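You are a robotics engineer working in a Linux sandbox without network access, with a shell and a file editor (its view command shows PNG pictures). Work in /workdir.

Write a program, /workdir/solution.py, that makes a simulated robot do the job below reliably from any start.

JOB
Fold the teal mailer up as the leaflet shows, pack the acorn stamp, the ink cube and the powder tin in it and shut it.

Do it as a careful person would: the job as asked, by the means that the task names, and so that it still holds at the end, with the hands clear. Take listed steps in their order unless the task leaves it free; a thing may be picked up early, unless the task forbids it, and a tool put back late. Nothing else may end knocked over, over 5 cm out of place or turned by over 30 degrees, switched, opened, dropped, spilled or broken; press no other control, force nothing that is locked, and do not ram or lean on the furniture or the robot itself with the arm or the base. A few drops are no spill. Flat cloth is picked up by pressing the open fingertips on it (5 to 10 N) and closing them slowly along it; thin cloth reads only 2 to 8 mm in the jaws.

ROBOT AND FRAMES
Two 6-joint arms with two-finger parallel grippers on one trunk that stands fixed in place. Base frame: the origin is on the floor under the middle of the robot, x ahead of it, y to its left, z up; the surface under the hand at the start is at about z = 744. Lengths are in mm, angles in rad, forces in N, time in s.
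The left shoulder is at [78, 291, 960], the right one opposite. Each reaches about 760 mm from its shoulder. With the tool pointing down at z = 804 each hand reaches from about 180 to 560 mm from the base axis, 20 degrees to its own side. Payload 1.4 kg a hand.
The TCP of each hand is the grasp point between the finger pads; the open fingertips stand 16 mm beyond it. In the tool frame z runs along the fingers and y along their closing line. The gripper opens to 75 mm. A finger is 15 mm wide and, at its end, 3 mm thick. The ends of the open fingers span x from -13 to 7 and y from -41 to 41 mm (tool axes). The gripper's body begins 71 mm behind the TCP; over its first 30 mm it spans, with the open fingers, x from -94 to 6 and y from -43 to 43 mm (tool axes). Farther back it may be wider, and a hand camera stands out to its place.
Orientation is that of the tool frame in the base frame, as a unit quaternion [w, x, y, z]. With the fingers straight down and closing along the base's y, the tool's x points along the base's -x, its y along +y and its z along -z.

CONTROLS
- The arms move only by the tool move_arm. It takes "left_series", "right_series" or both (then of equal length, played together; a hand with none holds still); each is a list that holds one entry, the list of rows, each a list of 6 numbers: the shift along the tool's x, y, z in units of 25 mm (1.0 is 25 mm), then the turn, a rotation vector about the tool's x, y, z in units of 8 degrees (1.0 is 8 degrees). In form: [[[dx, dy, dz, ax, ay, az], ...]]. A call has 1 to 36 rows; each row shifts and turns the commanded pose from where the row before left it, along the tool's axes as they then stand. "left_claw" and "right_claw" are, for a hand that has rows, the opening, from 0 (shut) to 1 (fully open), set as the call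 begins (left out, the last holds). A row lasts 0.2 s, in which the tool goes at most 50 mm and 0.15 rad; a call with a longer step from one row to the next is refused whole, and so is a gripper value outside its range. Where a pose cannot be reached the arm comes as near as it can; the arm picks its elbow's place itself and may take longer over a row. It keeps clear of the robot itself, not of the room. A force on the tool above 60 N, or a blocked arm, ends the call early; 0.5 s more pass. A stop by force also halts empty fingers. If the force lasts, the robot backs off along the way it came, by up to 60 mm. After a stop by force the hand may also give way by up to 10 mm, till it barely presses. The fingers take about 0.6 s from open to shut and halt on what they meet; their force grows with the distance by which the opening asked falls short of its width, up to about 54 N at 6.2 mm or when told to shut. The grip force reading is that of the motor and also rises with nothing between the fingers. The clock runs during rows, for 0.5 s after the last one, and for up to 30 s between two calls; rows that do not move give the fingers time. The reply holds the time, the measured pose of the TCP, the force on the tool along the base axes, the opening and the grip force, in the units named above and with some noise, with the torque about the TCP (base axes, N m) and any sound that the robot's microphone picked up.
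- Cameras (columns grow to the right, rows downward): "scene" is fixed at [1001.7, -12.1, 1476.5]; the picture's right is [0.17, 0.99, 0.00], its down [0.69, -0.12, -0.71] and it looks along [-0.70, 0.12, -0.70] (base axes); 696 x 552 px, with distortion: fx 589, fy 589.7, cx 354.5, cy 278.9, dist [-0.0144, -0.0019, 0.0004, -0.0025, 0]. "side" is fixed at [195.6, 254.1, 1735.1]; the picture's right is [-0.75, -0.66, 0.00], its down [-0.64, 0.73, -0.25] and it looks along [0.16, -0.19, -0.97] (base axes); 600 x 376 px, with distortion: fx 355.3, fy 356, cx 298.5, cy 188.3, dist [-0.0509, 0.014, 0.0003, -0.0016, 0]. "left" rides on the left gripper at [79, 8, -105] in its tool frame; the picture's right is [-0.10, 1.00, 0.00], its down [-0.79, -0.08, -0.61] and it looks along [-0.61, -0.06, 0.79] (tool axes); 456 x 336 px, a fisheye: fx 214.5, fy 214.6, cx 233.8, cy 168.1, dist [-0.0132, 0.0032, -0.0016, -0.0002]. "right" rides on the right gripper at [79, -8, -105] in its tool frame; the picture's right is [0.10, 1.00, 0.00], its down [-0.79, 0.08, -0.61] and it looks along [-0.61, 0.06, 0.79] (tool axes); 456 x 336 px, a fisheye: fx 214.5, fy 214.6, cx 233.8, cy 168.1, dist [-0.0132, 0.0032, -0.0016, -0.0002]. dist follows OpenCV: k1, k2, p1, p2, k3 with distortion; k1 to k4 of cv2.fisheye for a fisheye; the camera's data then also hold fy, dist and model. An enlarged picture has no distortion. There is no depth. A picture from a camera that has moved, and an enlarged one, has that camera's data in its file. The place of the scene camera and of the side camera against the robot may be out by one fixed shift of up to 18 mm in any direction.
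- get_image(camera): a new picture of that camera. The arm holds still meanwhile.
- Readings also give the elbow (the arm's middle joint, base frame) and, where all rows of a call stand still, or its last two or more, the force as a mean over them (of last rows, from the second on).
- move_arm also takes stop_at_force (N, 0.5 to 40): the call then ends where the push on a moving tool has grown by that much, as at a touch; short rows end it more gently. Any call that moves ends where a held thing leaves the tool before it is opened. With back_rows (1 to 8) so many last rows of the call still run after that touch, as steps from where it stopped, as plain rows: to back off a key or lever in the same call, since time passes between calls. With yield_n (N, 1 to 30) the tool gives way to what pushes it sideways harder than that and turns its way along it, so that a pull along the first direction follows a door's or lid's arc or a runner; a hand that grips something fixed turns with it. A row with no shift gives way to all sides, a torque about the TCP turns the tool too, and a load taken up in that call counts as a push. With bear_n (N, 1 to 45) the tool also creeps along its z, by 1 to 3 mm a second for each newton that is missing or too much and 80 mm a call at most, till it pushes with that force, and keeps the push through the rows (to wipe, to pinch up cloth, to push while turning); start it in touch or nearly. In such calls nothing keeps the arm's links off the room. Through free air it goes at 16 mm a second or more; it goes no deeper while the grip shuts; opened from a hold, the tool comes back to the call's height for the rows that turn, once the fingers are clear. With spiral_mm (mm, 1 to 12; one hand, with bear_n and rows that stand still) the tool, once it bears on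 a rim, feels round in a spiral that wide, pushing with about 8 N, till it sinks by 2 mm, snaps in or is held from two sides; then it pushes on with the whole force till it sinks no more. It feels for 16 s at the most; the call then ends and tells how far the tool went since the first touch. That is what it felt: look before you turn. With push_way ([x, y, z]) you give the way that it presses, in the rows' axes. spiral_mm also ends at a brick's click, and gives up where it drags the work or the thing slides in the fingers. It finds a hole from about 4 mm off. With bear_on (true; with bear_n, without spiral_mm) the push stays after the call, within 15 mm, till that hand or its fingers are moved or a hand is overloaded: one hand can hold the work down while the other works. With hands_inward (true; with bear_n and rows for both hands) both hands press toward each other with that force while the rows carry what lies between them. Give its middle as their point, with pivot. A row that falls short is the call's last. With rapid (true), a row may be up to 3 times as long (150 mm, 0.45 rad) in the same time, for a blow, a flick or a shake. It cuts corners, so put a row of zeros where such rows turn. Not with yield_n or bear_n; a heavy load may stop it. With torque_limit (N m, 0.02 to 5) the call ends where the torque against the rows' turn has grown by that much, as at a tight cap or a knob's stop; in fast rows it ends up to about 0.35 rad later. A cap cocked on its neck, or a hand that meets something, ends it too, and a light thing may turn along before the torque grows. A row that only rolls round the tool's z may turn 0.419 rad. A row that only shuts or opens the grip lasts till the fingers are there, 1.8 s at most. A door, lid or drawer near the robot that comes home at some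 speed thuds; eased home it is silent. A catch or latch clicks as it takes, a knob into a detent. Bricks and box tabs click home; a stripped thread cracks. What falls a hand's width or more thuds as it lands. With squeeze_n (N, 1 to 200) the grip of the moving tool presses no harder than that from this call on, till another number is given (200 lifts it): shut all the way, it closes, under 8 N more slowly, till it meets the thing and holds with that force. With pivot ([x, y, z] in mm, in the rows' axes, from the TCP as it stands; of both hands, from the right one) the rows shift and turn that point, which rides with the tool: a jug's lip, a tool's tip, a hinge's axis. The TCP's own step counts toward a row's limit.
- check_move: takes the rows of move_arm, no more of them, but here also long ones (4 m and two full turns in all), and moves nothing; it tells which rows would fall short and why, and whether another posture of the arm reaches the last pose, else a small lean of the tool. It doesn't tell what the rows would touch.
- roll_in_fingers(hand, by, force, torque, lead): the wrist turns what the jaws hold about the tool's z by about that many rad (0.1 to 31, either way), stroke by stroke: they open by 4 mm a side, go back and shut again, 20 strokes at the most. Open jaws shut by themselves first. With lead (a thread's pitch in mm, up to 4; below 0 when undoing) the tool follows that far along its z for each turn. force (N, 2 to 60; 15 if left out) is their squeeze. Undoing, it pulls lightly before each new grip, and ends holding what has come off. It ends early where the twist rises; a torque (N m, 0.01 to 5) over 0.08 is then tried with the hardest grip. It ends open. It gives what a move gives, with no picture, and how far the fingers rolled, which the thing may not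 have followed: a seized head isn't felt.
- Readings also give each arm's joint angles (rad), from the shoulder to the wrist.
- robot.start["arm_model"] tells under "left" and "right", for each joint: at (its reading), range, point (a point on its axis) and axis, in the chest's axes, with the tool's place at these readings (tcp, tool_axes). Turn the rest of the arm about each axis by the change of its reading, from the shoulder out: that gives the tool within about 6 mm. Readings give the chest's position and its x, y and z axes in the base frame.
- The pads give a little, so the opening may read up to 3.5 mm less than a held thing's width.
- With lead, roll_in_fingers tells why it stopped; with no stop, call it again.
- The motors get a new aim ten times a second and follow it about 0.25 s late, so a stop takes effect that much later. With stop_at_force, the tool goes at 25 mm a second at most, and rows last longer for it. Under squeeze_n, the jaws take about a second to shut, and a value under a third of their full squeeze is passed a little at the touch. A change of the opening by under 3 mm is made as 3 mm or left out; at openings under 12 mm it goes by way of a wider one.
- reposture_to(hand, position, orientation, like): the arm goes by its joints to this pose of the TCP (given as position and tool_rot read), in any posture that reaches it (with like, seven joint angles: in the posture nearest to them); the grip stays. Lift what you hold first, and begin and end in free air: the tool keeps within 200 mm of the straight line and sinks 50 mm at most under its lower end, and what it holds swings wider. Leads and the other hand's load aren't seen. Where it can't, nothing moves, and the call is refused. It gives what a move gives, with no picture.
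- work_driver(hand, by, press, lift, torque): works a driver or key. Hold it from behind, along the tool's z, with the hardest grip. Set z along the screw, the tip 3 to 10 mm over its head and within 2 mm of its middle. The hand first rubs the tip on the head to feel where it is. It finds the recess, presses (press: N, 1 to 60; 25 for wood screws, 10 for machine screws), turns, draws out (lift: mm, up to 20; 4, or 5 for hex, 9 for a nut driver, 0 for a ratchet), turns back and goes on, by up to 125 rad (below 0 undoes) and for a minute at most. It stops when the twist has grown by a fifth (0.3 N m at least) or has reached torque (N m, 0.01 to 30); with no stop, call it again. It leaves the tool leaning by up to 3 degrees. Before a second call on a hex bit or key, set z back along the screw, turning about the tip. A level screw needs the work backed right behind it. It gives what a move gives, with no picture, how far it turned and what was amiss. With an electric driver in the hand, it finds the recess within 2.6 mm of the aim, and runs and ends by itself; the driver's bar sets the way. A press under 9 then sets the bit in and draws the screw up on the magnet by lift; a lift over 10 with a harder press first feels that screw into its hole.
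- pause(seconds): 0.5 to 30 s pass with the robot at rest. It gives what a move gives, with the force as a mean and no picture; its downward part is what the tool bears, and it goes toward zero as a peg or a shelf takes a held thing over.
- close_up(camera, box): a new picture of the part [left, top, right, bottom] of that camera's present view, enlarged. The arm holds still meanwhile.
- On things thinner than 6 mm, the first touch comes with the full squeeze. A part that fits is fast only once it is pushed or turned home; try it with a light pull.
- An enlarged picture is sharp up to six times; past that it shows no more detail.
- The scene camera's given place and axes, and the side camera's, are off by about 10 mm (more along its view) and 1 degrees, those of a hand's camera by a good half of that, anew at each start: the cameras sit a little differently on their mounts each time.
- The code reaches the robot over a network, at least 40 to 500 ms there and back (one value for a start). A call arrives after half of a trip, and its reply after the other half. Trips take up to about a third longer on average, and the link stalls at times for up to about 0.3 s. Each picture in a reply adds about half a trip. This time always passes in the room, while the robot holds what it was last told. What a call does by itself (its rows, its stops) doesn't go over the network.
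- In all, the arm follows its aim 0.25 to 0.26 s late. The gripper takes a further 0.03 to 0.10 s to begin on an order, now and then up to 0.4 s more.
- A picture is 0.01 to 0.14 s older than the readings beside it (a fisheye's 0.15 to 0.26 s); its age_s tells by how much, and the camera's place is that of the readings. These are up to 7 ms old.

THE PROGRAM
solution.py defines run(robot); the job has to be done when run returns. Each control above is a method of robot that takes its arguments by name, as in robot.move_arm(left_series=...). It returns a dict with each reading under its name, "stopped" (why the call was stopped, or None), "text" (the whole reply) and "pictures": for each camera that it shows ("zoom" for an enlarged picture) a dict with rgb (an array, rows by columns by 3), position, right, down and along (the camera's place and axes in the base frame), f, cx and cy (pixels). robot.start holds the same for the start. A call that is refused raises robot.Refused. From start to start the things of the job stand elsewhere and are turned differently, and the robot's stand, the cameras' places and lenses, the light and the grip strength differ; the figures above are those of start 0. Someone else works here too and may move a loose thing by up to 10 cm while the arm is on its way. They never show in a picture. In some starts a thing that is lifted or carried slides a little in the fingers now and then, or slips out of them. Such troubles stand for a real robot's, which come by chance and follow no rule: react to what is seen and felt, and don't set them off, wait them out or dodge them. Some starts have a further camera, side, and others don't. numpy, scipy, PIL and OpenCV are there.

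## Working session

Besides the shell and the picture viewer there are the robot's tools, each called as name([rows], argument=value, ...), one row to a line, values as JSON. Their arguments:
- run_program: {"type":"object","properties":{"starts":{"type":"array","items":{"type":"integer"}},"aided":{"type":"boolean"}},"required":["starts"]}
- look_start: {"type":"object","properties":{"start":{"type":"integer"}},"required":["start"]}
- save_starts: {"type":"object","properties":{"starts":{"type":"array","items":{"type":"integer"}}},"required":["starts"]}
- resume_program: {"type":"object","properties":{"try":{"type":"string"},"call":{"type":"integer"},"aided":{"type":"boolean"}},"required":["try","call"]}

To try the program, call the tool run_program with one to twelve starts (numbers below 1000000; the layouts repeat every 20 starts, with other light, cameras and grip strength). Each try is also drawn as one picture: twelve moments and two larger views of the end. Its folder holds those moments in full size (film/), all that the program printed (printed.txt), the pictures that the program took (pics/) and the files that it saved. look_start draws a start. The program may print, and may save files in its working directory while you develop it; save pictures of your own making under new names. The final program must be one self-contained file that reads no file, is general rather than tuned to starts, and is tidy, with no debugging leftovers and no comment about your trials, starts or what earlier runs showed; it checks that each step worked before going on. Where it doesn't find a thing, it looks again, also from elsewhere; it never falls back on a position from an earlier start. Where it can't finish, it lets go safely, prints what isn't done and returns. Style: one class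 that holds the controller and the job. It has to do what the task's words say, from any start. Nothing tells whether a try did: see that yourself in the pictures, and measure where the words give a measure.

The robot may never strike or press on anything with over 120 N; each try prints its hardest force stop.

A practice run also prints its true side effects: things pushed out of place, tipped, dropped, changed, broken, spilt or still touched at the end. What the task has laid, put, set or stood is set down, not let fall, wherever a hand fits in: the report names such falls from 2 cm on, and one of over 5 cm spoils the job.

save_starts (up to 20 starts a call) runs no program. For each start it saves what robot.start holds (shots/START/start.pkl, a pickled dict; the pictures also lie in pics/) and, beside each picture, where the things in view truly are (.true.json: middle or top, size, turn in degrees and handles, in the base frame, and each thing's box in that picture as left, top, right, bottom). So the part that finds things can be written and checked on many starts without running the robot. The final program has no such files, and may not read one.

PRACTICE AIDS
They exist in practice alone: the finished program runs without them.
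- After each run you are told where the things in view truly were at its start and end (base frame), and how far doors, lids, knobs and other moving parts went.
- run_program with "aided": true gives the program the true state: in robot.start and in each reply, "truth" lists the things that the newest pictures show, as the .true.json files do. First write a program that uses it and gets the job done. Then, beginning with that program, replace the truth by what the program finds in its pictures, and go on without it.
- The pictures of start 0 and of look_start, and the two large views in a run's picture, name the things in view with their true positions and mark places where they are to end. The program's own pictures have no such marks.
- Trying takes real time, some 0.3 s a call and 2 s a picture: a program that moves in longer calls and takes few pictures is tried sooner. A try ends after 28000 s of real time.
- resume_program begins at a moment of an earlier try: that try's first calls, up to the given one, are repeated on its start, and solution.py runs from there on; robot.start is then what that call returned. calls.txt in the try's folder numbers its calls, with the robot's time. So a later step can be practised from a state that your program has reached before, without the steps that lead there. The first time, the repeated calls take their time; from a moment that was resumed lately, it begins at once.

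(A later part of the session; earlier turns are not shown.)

```bash
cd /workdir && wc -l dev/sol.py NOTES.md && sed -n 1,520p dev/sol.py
```

```text
 1544 dev/sol.py
   84 NOTES.md
 1628 total
"""Folds the teal mailer, packs the three things in it and shuts it.

Places on the mailer are given in its own frame: origin in the middle of the floor, x to the right,
y toward the lid, z up. Lengths are in mm, forces in N and fold angles in degrees.
"""
import re
from collections import namedtuple
from contextlib import suppress
from functools import partial

import cv2
import numpy as np
from scipy.optimize import least_squares
from scipy.spatial.transform import Rotation

LEFT, RIGHT = HANDS = ('left', 'right')
SIDE = {LEFT: -1, RIGHT: 1}
OTHER = {LEFT: RIGHT, RIGHT: LEFT}
X, Y, Z = np.eye(3)
ZERO = np.zeros(3)
JOINTS = [0, 1, 3, 4, 5, 6]
STIFFNESS = np.array([280, 280, 280, 14.5, 12, 8]) * 1e3    # of the joints, N mm per rad
TIP = 16 * Z
# Sections through a finger in the tool frame: z, least x, inner y, outer y.
FINGER = [(16, -7, 0, 2.5), (-11, -30, 0, 7), (-42, -60, 1, 20), (-70, -94, 1, 27)]
ROUNDING = np.array([.6, -.4, 2.4])    # the rounded fingertips lie so much beyond where their outline puts them
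# Balls that make up forearm, wrist and hand: how many joints move each, its middle in its link's frame, its radius.
BULK = np.array([(3, x, 0, 59 - .23 * x, 43) for x in (60, 110, 160, 210, 256)]
                + [(4, x, 0, -73, 33) for x in (0, 36, 72)]
                + [(6, -44, 0, z, 32) for z in (-95, -130, -165)] + [(6, 88, 0, -120, 18), (6, 45, 0, -122, 14)]
                + [(6, x, y, -72, 15) for x in (-8, -44, -80) for y in (-30, 30)])
# The estimate holds 18 errors for each arm (joints, tool, base), then the mailer's x, y, z and yaw.
ERRORS = {LEFT: slice(0, 18), RIGHT: slice(18, 36)}
PLACE = slice(36, 40)
CHART = np.arange(130, 860, 2.), np.arange(-300, 600, 2.)    # the x and y of the table that are mapped
# Where a fingertip can push the flat mailer: x, y, heading, how far off that it may go, and its run-up.
NOOKS = [(0, -106, 90, 55, 16)] + [(k * x, y, 90 + k * heading, *rest) for k in (-1, 1) for x, y, heading, *rest in (
    (70, -116, 0, 20, 10), (148, -61, 45, 65, 16), (148, 61, 135, 65, 16), (108, 118, 107, 75, 28))]

STAMP, CUBE, TIN = THINGS = 'acorn stamp', 'ink cube', 'powder tin'
BLOCKS = {STAMP: ((50, 38, 20), 17), CUBE: ((36, 36, 18), 11)}    # size, and how far down it is warm in colour

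Thing = namedtuple('Thing', 'match foot angle sides')
Panel = namedtuple('Panel', 'parent hinge axis outline')
Aim = namedtuple('Aim', 'point axes tip force')


def vec(*values):
    return np.array(values, float)


def unit(v):
    return v / (np.linalg.norm(v, axis=-1, keepdims=True) + 1e-12)


def sin(degrees):
    return np.sin(np.radians(degrees))


def cos(degrees):
    return np.cos(np.radians(degrees))


def compass(degrees):
    return vec(cos(degrees), sin(degrees), 0)


def rot(vector):
    return cv2.Rodrigues(np.asarray(vector, float))[0]


def rotvec(matrix):
    return Rotation.from_matrix(matrix).as_rotvec()


def cross(v):
    return np.array([[0, -v[2], v[1]], [v[2], 0, -v[0]], [-v[1], v[0], 0]])


def carry(offset):
    """Matrix that carries a small shift and turn over to a point at this offset."""
    matrix = np.eye(6)
    matrix[:3, 3:] = -cross(offset)
    return matrix


def facing(along, camera):
    """Tool axes with the fingers along one direction and the camera on the side of another."""
    z = unit(along)
    y = unit(cross(z) @ camera)
    return np.column_stack([cross(y) @ z, y, z])


def leaning(to_x, to_y, camera):
    """Tool axes with the fingers pointing down and by so many degrees toward x and y."""
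    return facing(vec(sin(to_x) / cos(to_x), sin(to_y) / cos(to_y), -1), camera)


def pad(axes, way, claw):
    """The end of the finger that comes last when the open gripper goes this way."""
    return TIP - 37.5 * claw * np.sign(axes[:, 1] @ way) * Y


def swung(way, angle):
    """For a panel whose hinge lies this way from its edge: the way to the hinge, and onward, at this angle."""
    return way * cos(angle) - Z * sin(angle), way * sin(angle) + Z * cos(angle)


def blank():
    """The mailer's panels as they lie flat, parents first, outlines anticlockwise."""
    def whole(half):
        return half + [(-x, y) for x, y in half[::-1]]

    panels = {
        'floor': Panel(None, 54 * Y, -X, whole([(95.7, -54), (95.7, 54)])),
        'front': Panel('floor', -54 * Y, -X,
                       whole([(4, -101), (9, -105), (11, -111.5), (92.4, -111.5), (92.4, -54)])),
        'back': Panel(None, 54 * Y, X, whole([(92.4, 54), (92.4, 112)])),
        'lid': Panel('back', 112 * Y, X, whole([(84.4, 112), (84.4, 217)])),
        'tuck': Panel('lid', 217 * Y, X, whole([(80.5, 217), (80.5, 248), (77.6, 259), (69.5, 267), (58.5, 270)])),
    }
    ear = [(92.4, 57.7), (143, 60), (143, 94), (118, 108), (92.4, 110)]
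    for hand, k in SIDE.items():
        for name, parent, outline in (
                ('wing', 'lid', [(84.4, 114), (100, 119), (120, 136), (134, 160), (134, 194), (84.4, 210)]),
                ('front ear', 'front', [(x, -y) for x, y in ear[::-1]]),
                ('back ear', 'back', ear),
                ('outer', 'floor', [(95.7, -55.5), (154, -55.5), (154, 55.5), (95.7, 55.5)]),
                ('top', hand + ' outer', [(154, -51), (160.6, -51), (160.6, 51), (154, 51)]),
                ('inner', hand + ' top', [(160.6, -51), (218, -48.5), (218, 48.5), (160.6, 51)])):
            panels[f'{hand} {name}'] = Panel(parent, k * outline[0][0] * X, -k * Y,
                                             [(k * x, y) for x, y in outline][::k])
    return panels


def rims():
    """Points along all panel edges: their panel's number, their place and the way out."""
    rows = []
    for number, panel in enumerate(PANELS.values()):
        corners = np.array(panel.outline, float)
        for start, edge in zip(corners, np.roll(corners, -1, 0) - corners):
            count, along = max(1, round(np.linalg.norm(edge) / 5)), unit(edge)
            rows += [(number, *(start + edge * (i + .5) / count), 0, along[1], -along[0], 0) for i in range(count)]
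    rows = np.array(rows)
    return rows[:, 0].astype(int), rows[:, 1:4], rows[:, 4:]


PANELS = blank()
NUMBER = {name: i for i, name in enumerate(PANELS)}
RIM_PANEL, RIM, RIM_OUT = rims()


def project(camera, points):
    """Pixels at which a camera sees points of the base frame."""
    points = points - camera['position']
    x, y, z = (points @ camera[axis] for axis in ('right', 'down', 'along'))
    d = camera.get('dist', np.zeros(5))
    if camera.get('model') == 'fisheye':
        r = np.hypot(x, y) + 1e-9
        t = np.minimum(np.arctan2(r, z), 1.7)
        scale = t * np.polyval([d[3], d[2], d[1], d[0], 1], t * t) / r
    else:
        z = np.maximum(z, 1)
        scale = np.polyval([d[1], d[0], 1], np.minimum((x * x + y * y) / (z * z), 1.5)) / z
    return np.stack([camera['f'] * x * scale + camera['cx'],
                     camera.get('fy', camera['f']) * y * scale + camera['cy']], -1)


def shifted(camera, motion):
    """The camera after a shift and a turn about its own place."""
    turn = rot(motion[3:6])
    return dict(camera, position=camera['position'] + motion[:3],
                **{axis: turn @ camera[axis] for axis in ('right', 'down', 'along')})


def sample(image, pixels):
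    """Values of an image at a table of pixels; NaN outside it."""
    return cv2.remap(image, pixels.astype('f4'), None, cv2.INTER_LINEAR, borderValue=(np.nan,) * 3)


def distance(mask):
    """How many pixels each pixel lies from the mask."""
    return cv2.distanceTransform((~mask).astype('u1'), cv2.DIST_L2, 5).clip(0, 1e4)


def grid(xs, ys, z):
    return np.stack(np.broadcast_arrays(xs[:, None], ys[None], float(z)), -1)


class Trouble(Exception):
    """A step didn't work."""


class Job:
    def __init__(self, robot):
        self.robot = robot
        self.readings = robot.start
        self.arms = {}
        for hand in HANDS:
            model, chest = robot.start['arm_model'][hand], robot.start['chest position']
            arm = {key: np.array(model[key], float)[JOINTS] for key in ('at', 'range', 'point', 'axis')}
            arm.update(point=arm['point'] + chest, axis=unit(arm['axis']), tcp=np.add(model['tcp'], chest),
                       axes=rot(rotvec(np.transpose(model['tool_axes']))))
            arm['range'] += [.03, -.03]
            arm['range'][2, 0] = .6
            self.arms[hand] = arm
        self.estimate = np.r_[np.zeros(36), 380, 170, 742, -np.pi / 2]
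        spread = np.r_[np.radians([1, 1, 2, 3, 3, 3]), [3] * 3, [.015] * 3, [6] * 3, [.015] * 3]
        self.doubt = np.diag(np.r_[spread, spread, 30, 30, 12, .1] ** 2)
        self.folds, self.play = np.zeros(len(PANELS)), np.zeros(len(PANELS))
        self.mount = {hand: np.zeros(6) for hand in HANDS}
        self.table_hue = {}
        self.labels = np.full((1200, 1200), 255, 'u1')
        for number, panel in enumerate(PANELS.values()):
            cv2.fillPoly(self.labels, [np.round(np.array(panel.outline) * 2 + 600).astype('i4')], number)
        self.command = {hand: self.read_pose(hand) for hand in HANDS}
        self.posture = {hand: self.joints(hand) for hand in HANDS}
        self.wound = dict(self.posture)
        self.aims = {hand: Aim(*self.read_pose(hand), ZERO, ZERO) for hand in HANDS}
        self.claw = {hand: 1. for hand in HANDS}
        self.adrift = set()
        self.clicks, self.margin = 0, 0
        self.room, self.plate = None, 158
        self.things, self.row, self.lengths = {}, list(THINGS), dict.fromkeys(THINGS, 46)

    # ---- Where the arms are

    def joints(self, hand):
        return np.array(self.readings[hand + '_joint angles'])[JOINTS]

    def gap(self, hand):
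        return self.readings[hand + '_finger_gap']

    def load(self, hand):
        return np.linalg.norm(self.readings[hand + '_force'])

    def read_pose(self, hand):
        return (np.array(self.readings[hand + '_position'], float),
                Rotation.from_quat(np.roll(self.readings[hand + '_tool_rot'], -1)).as_matrix())

    def links(self, hand, q):
        """A point on each joint's axis, these axes, the TCP and the tool's axes, as the motors would read them."""
        arm = self.arms[hand]
        turn, shift, points, axes = np.eye(3), ZERO, [], []
        for point, axis, angle in zip(arm['point'], arm['axis'], q - arm['at']):
            points.append(turn @ point + shift)
            axes.append(turn @ axis)
            turn = turn @ rot(axis * angle)
            shift = points[-1] - turn @ point
        return np.array(points), np.array(axes), turn @ arm['tcp'] + shift, turn @ arm['axes']

    def chain(self, hand, q):
        """TCP, tool axes and Jacobian at these joint angles."""
        points, axes, tcp, tool = self.links(hand, q)
        return tcp, tool, np.hstack([np.cross(axes, tcp - points), axes]).T

    def balls(self, hand, q):
        """The middles of an arm's balls, and how each joint moves them."""
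        points, axes, tcp, tool = self.links(hand, q)
        frames = {count: (points[count - 1], np.column_stack([x, axes[1], cross(x) @ axes[1]]))
                  for count, x in ((3, unit(points[3] - points[2])), (4, axes[4]))}
        frames[6] = tcp, tool
        middles = np.vstack([origin + BULK[BULK[:, 0] == count, 1:4] @ turn.T for count, (origin, turn) in frames.items()])
        return middles, np.cross(axes, middles[:, None] - points) * (np.arange(6) < BULK[:, :1])[..., None]

    def error_basis(self, hand, tcp, axes, jacobian):
        """How each of an arm's errors shifts and turns its tool."""
        return np.hstack([jacobian, np.kron(np.eye(2), axes), carry(tcp - self.arms[hand]['point'][0])])

    def corrected(self, hand, tcp, axes, jacobian):
        error = self.error_basis(hand, tcp, axes, jacobian) @ self.estimate[ERRORS[hand]]
        return tcp + error[:3], rot(error[3:]) @ axes

    def pose(self, hand):
        """Where the tool truly is."""
        return self.corrected(hand, *self.read_pose(hand), self.chain(hand, self.joints(hand))[2])

    def frame(self):
        place = self.estimate[PLACE]
        return place[:3].copy(), rot(place[3] * Z)

    def tip(self, hand):
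        """Where the point of the tool that was last aimed has got to, in the mailer's frame."""
        (tcp, axes), (origin, turn) = self.pose(hand), self.frame()
        return (tcp + axes @ self.aims[hand].tip - origin) @ turn

    def lag(self, hand, aim):
        """What is missing from there to an aim, in the base frame."""
        origin, turn = self.frame()
        return aim.point - origin - turn @ self.tip(hand)

    # ---- Moving

    def aim(self, point, axes, force=ZERO, tip=TIP):
        """An aim in the mailer's frame: the tool's point `tip` is at `point` and pushes with `force`."""
        origin, turn = self.frame()
        return Aim(origin + turn @ point, turn @ axes, tip, turn @ force)

    def solve(self, hand, aim):
        """The pose to command for an aim, so that the soft joints give its force.

        The point is met; the tool's lean gives way to the joints' ends, the other arm, the base plate and the table.
        """
        q, (low, high), margin = self.posture[hand], self.arms[hand]['range'].T, self.margin
        things = np.reshape([thing.foot for thing in self.things.values()], (-1, 3))
        others = np.vstack([self.balls(OTHER[hand], self.wound[OTHER[hand]])[0], self.arms[hand]['point'][1]])
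        berths = np.r_[BULK[:, 4] + 26 + margin, 75 + margin, [42] * len(things), 35 + margin, 112]
        for _ in range(25):
            read = self.chain(hand, q)
            tcp, axes = self.corrected(hand, *read)
            jacobian = carry(axes @ aim.tip) @ read[2]
            twist = aim.force @ jacobian[:3] / STIFFNESS
            wound = q + twist / max(1, abs(twist).max() / .31)
            over = wound - np.clip(wound, low + .02 + margin / 200, high - .02 - margin / 200)
            middles, levers = self.balls(hand, wound)
            off_plate = np.maximum(middles - (140, 0, 850), 1) * (1, 0, 1)
            unwound = (middles + (q - wound) @ levers)[:, None]
            away = np.hstack([middles[:, None] - others, unwound - things, off_plate[:, None],
                              (unwound - self.frame()[0] + 100) * Z])
            short = BULK[:, 4:] + berths - np.linalg.norm(away, axis=2)
            near = np.nonzero(short > 0)
            rows = [jacobian[:3], 20 * jacobian[3:], 300 * np.diag(over != 0), 3 * np.eye(6),
                    np.einsum('nk,njk->nj', unit(away[near]), levers[near[0]])]
            misses = [aim.point - tcp - axes @ aim.tip, 20 * rotvec(aim.axes @ axes.T), -300 * over, np.zeros(6),
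                      short[near]]
            step = np.linalg.lstsq(np.vstack(rows), np.concatenate(misses), rcond=None)[0]
            q = q + step * min(1, .2 / (abs(step).max() + 1e-9))
            if abs(step).max() < 1e-3:
                break
        self.posture[hand], self.wound[hand] = q, np.clip(wound, low, high)
        return self.links(hand, self.wound[hand])[2:]

    def route(self, hand, aims, step):
        """Aims in small steps on the way through these; the roll takes the way that the wrist allows."""
        def tilt_and_roll(aim):
            tilt = cross(-Z) @ aim.axes[:, 2]
            tilt = unit(tilt) * np.arctan2(np.linalg.norm(tilt), -aim.axes[2, 2])
            camera, home = rot(-tilt) @ aim.axes[:, 0], self.arms[hand]['point'][0] - aim.point
            easy = np.arctan2(-home[1], -home[0]) + np.pi
            return np.r_[tilt[:2], easy + (np.arctan2(camera[1], camera[0]) - easy + np.pi) % (2 * np.pi) - np.pi]

        steps = []
        for goal in aims:
            start = self.aims[hand]
            a, b = tilt_and_roll(start), tilt_and_roll(goal)
            length = np.linalg.norm(goal.point - start.point)
            count = 1 + int(max(length / step, np.linalg.norm(b - a) / .115))
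            for t in np.arange(1, count + 1) / count:
                turn = a + (b - a) * t
                between = Aim(*(u + (v - u) * t for u, v in zip(start, goal)))
                steps.append(between._replace(axes=rot([*turn[:2], 0]) @ rot(turn[2] * Z) @ np.diag([1., -1, -1])))
            self.aims[hand] = goal
        return steps

    def spread_out(self, goals, step):
        """Puts poses between these, so that no row is too long. Gives each with the number of the goal it leads to."""
        poses, last = [], self.command
        for number, goal in enumerate(goals):
            ways = {hand: (p - last[hand][0], rotvec(r @ last[hand][1].T)) for hand, (p, r) in goal.items()}
            count = 1 + int(max(max(np.linalg.norm(shift) / (1.4 * step), np.linalg.norm(turn) / .14)
                                for shift, turn in ways.values()))
            for t in np.arange(1, count + 1) / count:
                poses.append((number, {hand: (last[hand][0] + shift * t, rot(turn * t) @ last[hand][1])
                                       for hand, (shift, turn) in ways.items()}))
            last = goal
        return poses

    def take_in(self, reply):
        self.readings = reply
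        self.clicks += ''.join(re.findall('heard:.*', reply['text'])).count('click')

    def send(self, poses, options):
        arguments = dict(options)
        for hand in poses[0]:
            rows = []
            for pose in poses:
                (p, r), (p1, r1) = self.command[hand], pose[hand]
                rows.append(np.r_[(p1 - p) @ r / 25, np.degrees(rotvec(r.T @ r1)) / 8].tolist())
                self.command[hand] = pose[hand]
            arguments.update({hand + '_series': [rows], hand + '_claw': float(self.claw[hand])})
        try:
            self.take_in(self.robot.move_arm(**arguments))
        except self.robot.Refused as refusal:
            return f'refused: {refusal}'
        return self.readings['stopped'] or ''.join(re.findall(r'\w+ hand out of reach.*', self.readings['text']))

    def anchor(self, hand):
        """Commands a hand to where it is, since rows count from a command that a stop leaves unknown."""
        self.command[hand], self.posture[hand] = self.read_pose(hand), self.joints(hand)
        position, orientation, like = (list(self.readings[hand + key]) for key in ('_position', '_tool_rot', '_joint angles'))
        self.adrift.add(hand)
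        with suppress(self.robot.Refused):
            self.take_in(self.robot.reposture_to(hand=hand, position=position, orientation=orientation, like=like))
            self.adrift.remove(hand)

    def move(self, aims, step=30, claws=None, **options):
        """Takes each hand of `aims` through its list, at about `step` mm a row.

        Where an arm falls short, it goes on with wider margins; where card leaves the fingers, it just goes on.
        """
        self.claw.update(claws or {})
        for hand in self.adrift & set(aims):
            if not self.aims[hand].force.any():
                self.anchor(hand)
        routes = {hand: self.route(hand, aims[hand], step) for hand in aims}
        rest, kept, self.margin = range(max(map(len, routes.values()))), {}, max(0, self.margin - 2)
        for _ in range(8):
            todo = self.spread_out([kept | {hand: self.solve(hand, route[min(i, len(route) - 1)])
                                            for hand, route in routes.items()} for i in rest], step)
            while todo and not (stop := self.send([pose for _, pose in todo[:36]], options)):
                del todo[:36]
            if not todo:
                return
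            rest = rest[todo[min(int(re.search(r'[1-9]\d*|$', stop).group() or 1), len(todo)) - 1][0]:]
            if self.readings['stopped']:
                kept, options = dict(self.command), {}
            for hand in HANDS if self.readings['stopped'] else aims:
                self.anchor(hand)
            self.margin = min(22, self.margin + 5 * ('out of reach' in stop))
            if not re.search('held thing|out of reach', stop):
                break
        raise Trouble(stop)

    def go(self, hand, *aims, step=30, claw=None, **options):
        self.move({hand: aims}, step, None if claw is None else {hand: claw}, **options)

    def to(self, hand, axes, *points, tip=TIP, **options):
        self.go(hand, *[self.aim(point, axes, tip=tip) for point in points], **options)

    def shift(self, hand, *shifts, **options):
        """Stops pushing and goes to these offsets from the last aim."""
        aim, turn = self.aims[hand], self.frame()[1]
        self.go(hand, *[aim._replace(point=aim.point + turn @ shift, force=ZERO) for shift in shifts], **options)

    def grip(self, hand, claw, **options):
        self.go(hand, *[self.aims[hand]] * 3, claw=claw, **options)

    def park(self, *hands):
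        self.move({hand: [Aim(vec(300, 50 - 350 * SIDE[hand], 934), leaning(0, 0, -X), TIP, ZERO)] for hand in hands})

    # ---- Seeing the mailer

    def picture(self, hand, box=None):
        """A new picture of a hand's camera, whose place is corrected for its mount and for the arm's errors."""
        if box is None:
            camera = self.robot.get_image(camera=hand)['pictures'][hand]
        else:
            camera = self.robot.close_up(camera=hand, box=box)['pictures']['zoom']
        (read, read_axes), (tcp, axes) = self.read_pose(hand), self.pose(hand)
        camera = shifted(dict(camera, name=hand), np.kron(np.eye(2), read_axes) @ self.mount[hand])
        place = tcp + axes @ read_axes.T @ (camera['position'] - read)
        return shifted(camera, np.r_[place - camera['position'], rotvec(axes @ read_axes.T)])

    def finger_hull(self, camera, hand, side, sections):
        tcp, axes = self.pose(hand)
        corners = [(x, side * (y + self.gap(hand) / 2), z) for z, least, *ys in sections for x in (least, 6.7) for y in ys]
        return cv2.convexHull(np.round(16 * project(camera, tcp + corners @ axes.T)).astype('i4'))

    def find_mount(self, hand):
        """Finds how the hand's camera sits on its mount from where it sees the open fingertips."""
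        camera = self.picture(hand, [140, 95, 325, 235])
        tcp, axes = self.pose(hand)
        light = np.log(camera['rgb'][..., 1:].astype('f4').sum(2) + 20)
        tips = tcp + [(6.7, side * (self.gap(hand) / 2 + 1), 16) for side in (-1, 1)] @ axes.T
        seen = project(camera, tips)
        for side, pixel in zip((-1, 1), seen):
            shape = np.zeros(light.shape, 'u1')
            cv2.fillConvexPoly(shape, self.finger_hull(camera, hand, side, FINGER[:2]), 255, cv2.LINE_AA, 4)
            shape = shape.astype('f4')
            u, v = np.round(pixel).astype(int)
            pattern = cv2.getRectSubPix(cv2.GaussianBlur(shape, (0, 0), 2.5) - shape, (61, 61), (int(u), int(v)))
            match = cv2.getRectSubPix(cv2.filter2D(light, -1, pattern - pattern.mean()), (151, 151), (int(u), int(v)))
            match = cv2.resize(match, None, fx=4, fy=4, interpolation=cv2.INTER_CUBIC)
            pixel += (np.array(cv2.minMaxLoc(match)[3]) + .5) / 4 - 75.5
        to_base = np.kron(np.eye(2), axes)
        spread = vec(8, 8, 8, .01, .01, .01)
        self.mount[hand] += spread * least_squares(
            lambda e: np.r_[2 * (project(shifted(camera, to_base @ (e * spread)), tips) - seen).ravel(), e],
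            np.zeros(6)).x - np.r_[ROUNDING, ZERO]

    def develop(self, camera):
        """Adds how teal each pixel is, in all (`teal`) and for its brightness (`share`); NaN on the hands."""
        rgb = cv2.GaussianBlur(camera['rgb'].astype('f4'), (0, 0), .8)
        hidden = np.zeros(rgb.shape[:2], 'u1')
        for hand in HANDS:
            for side in (-1, 1):
                body = [(z, -94, -self.gap(hand) / 2, 44 - self.gap(hand) / 2) for z in (-70, -200)]
                for sections in (FINGER[:2], FINGER[1:3], FINGER[2:], body):
                    cv2.fillConvexPoly(hidden, self.finger_hull(camera, hand, side, sections), 1, shift=4)
        other = OTHER[camera['name']]
        for middle, radius in zip(self.balls(other, self.joints(other))[0], BULK[:, 4]):
            size = camera['f'] * (radius + 5) / np.linalg.norm(middle - camera['position'])
            cv2.circle(hidden, project(camera, middle).astype(int).tolist(), int(size), 1, -1)
        if camera.get('model') == 'fisheye':
            rows, columns = np.indices(hidden.shape)
            hidden[np.hypot(columns - camera['cx'], rows - camera['cy']) > 1.04 * camera['f']] = 1
        rgb[cv2.dilate(hidden, np.ones((5, 5), 'u1')) > 0] = np.nan
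        red, rest = rgb[..., 0] + 1, rgb[..., 1:].mean(2) + 1
        if camera['name'] not in self.table_hue:
            origin = self.frame()[0]
            span = np.arange(-200, 201, 8)
            colours = sample(rgb, project(camera, grid(origin[0] + 50 + .7 * span, origin[1] + 1.4 * span, origin[2]))) + 1
            hues = colours[..., 0] / colours[..., 1:].mean(2)
            colours = colours[hues > np.nanpercentile(hues, 8) + .25]
            self.table_hue[camera['name']] = np.median(colours / colours[:, :1], 0)
        hue = self.table_hue[camera['name']]
        teal = rest - red * hue[1:].mean()
        return dict(camera, smooth=rgb / hue, teal=teal, share=np.clip(teal / (rest + 4) / .22 - 1, -1, 1))

    def panel_frames(self, folds):
        """Turn and shift that take each flat panel to its place in the base frame."""
        origin, turn = self.frame()
        turns, shifts = {None: turn}, {None: origin}
        for (name, panel), angle in zip(PANELS.items(), np.radians(folds)):
            turns[name] = turns[panel.parent] @ rot(panel.axis * angle)
            shifts[name] = shifts[panel.parent] + (turns[panel.parent] - turns[name]) @ panel.hinge
        return np.array([turns[name] for name in PANELS]), np.array([shifts[name] for name in PANELS])

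    def depth(self, frames, eye, points):
        """How far beyond each point the ray to it first meets the mailer."""
```

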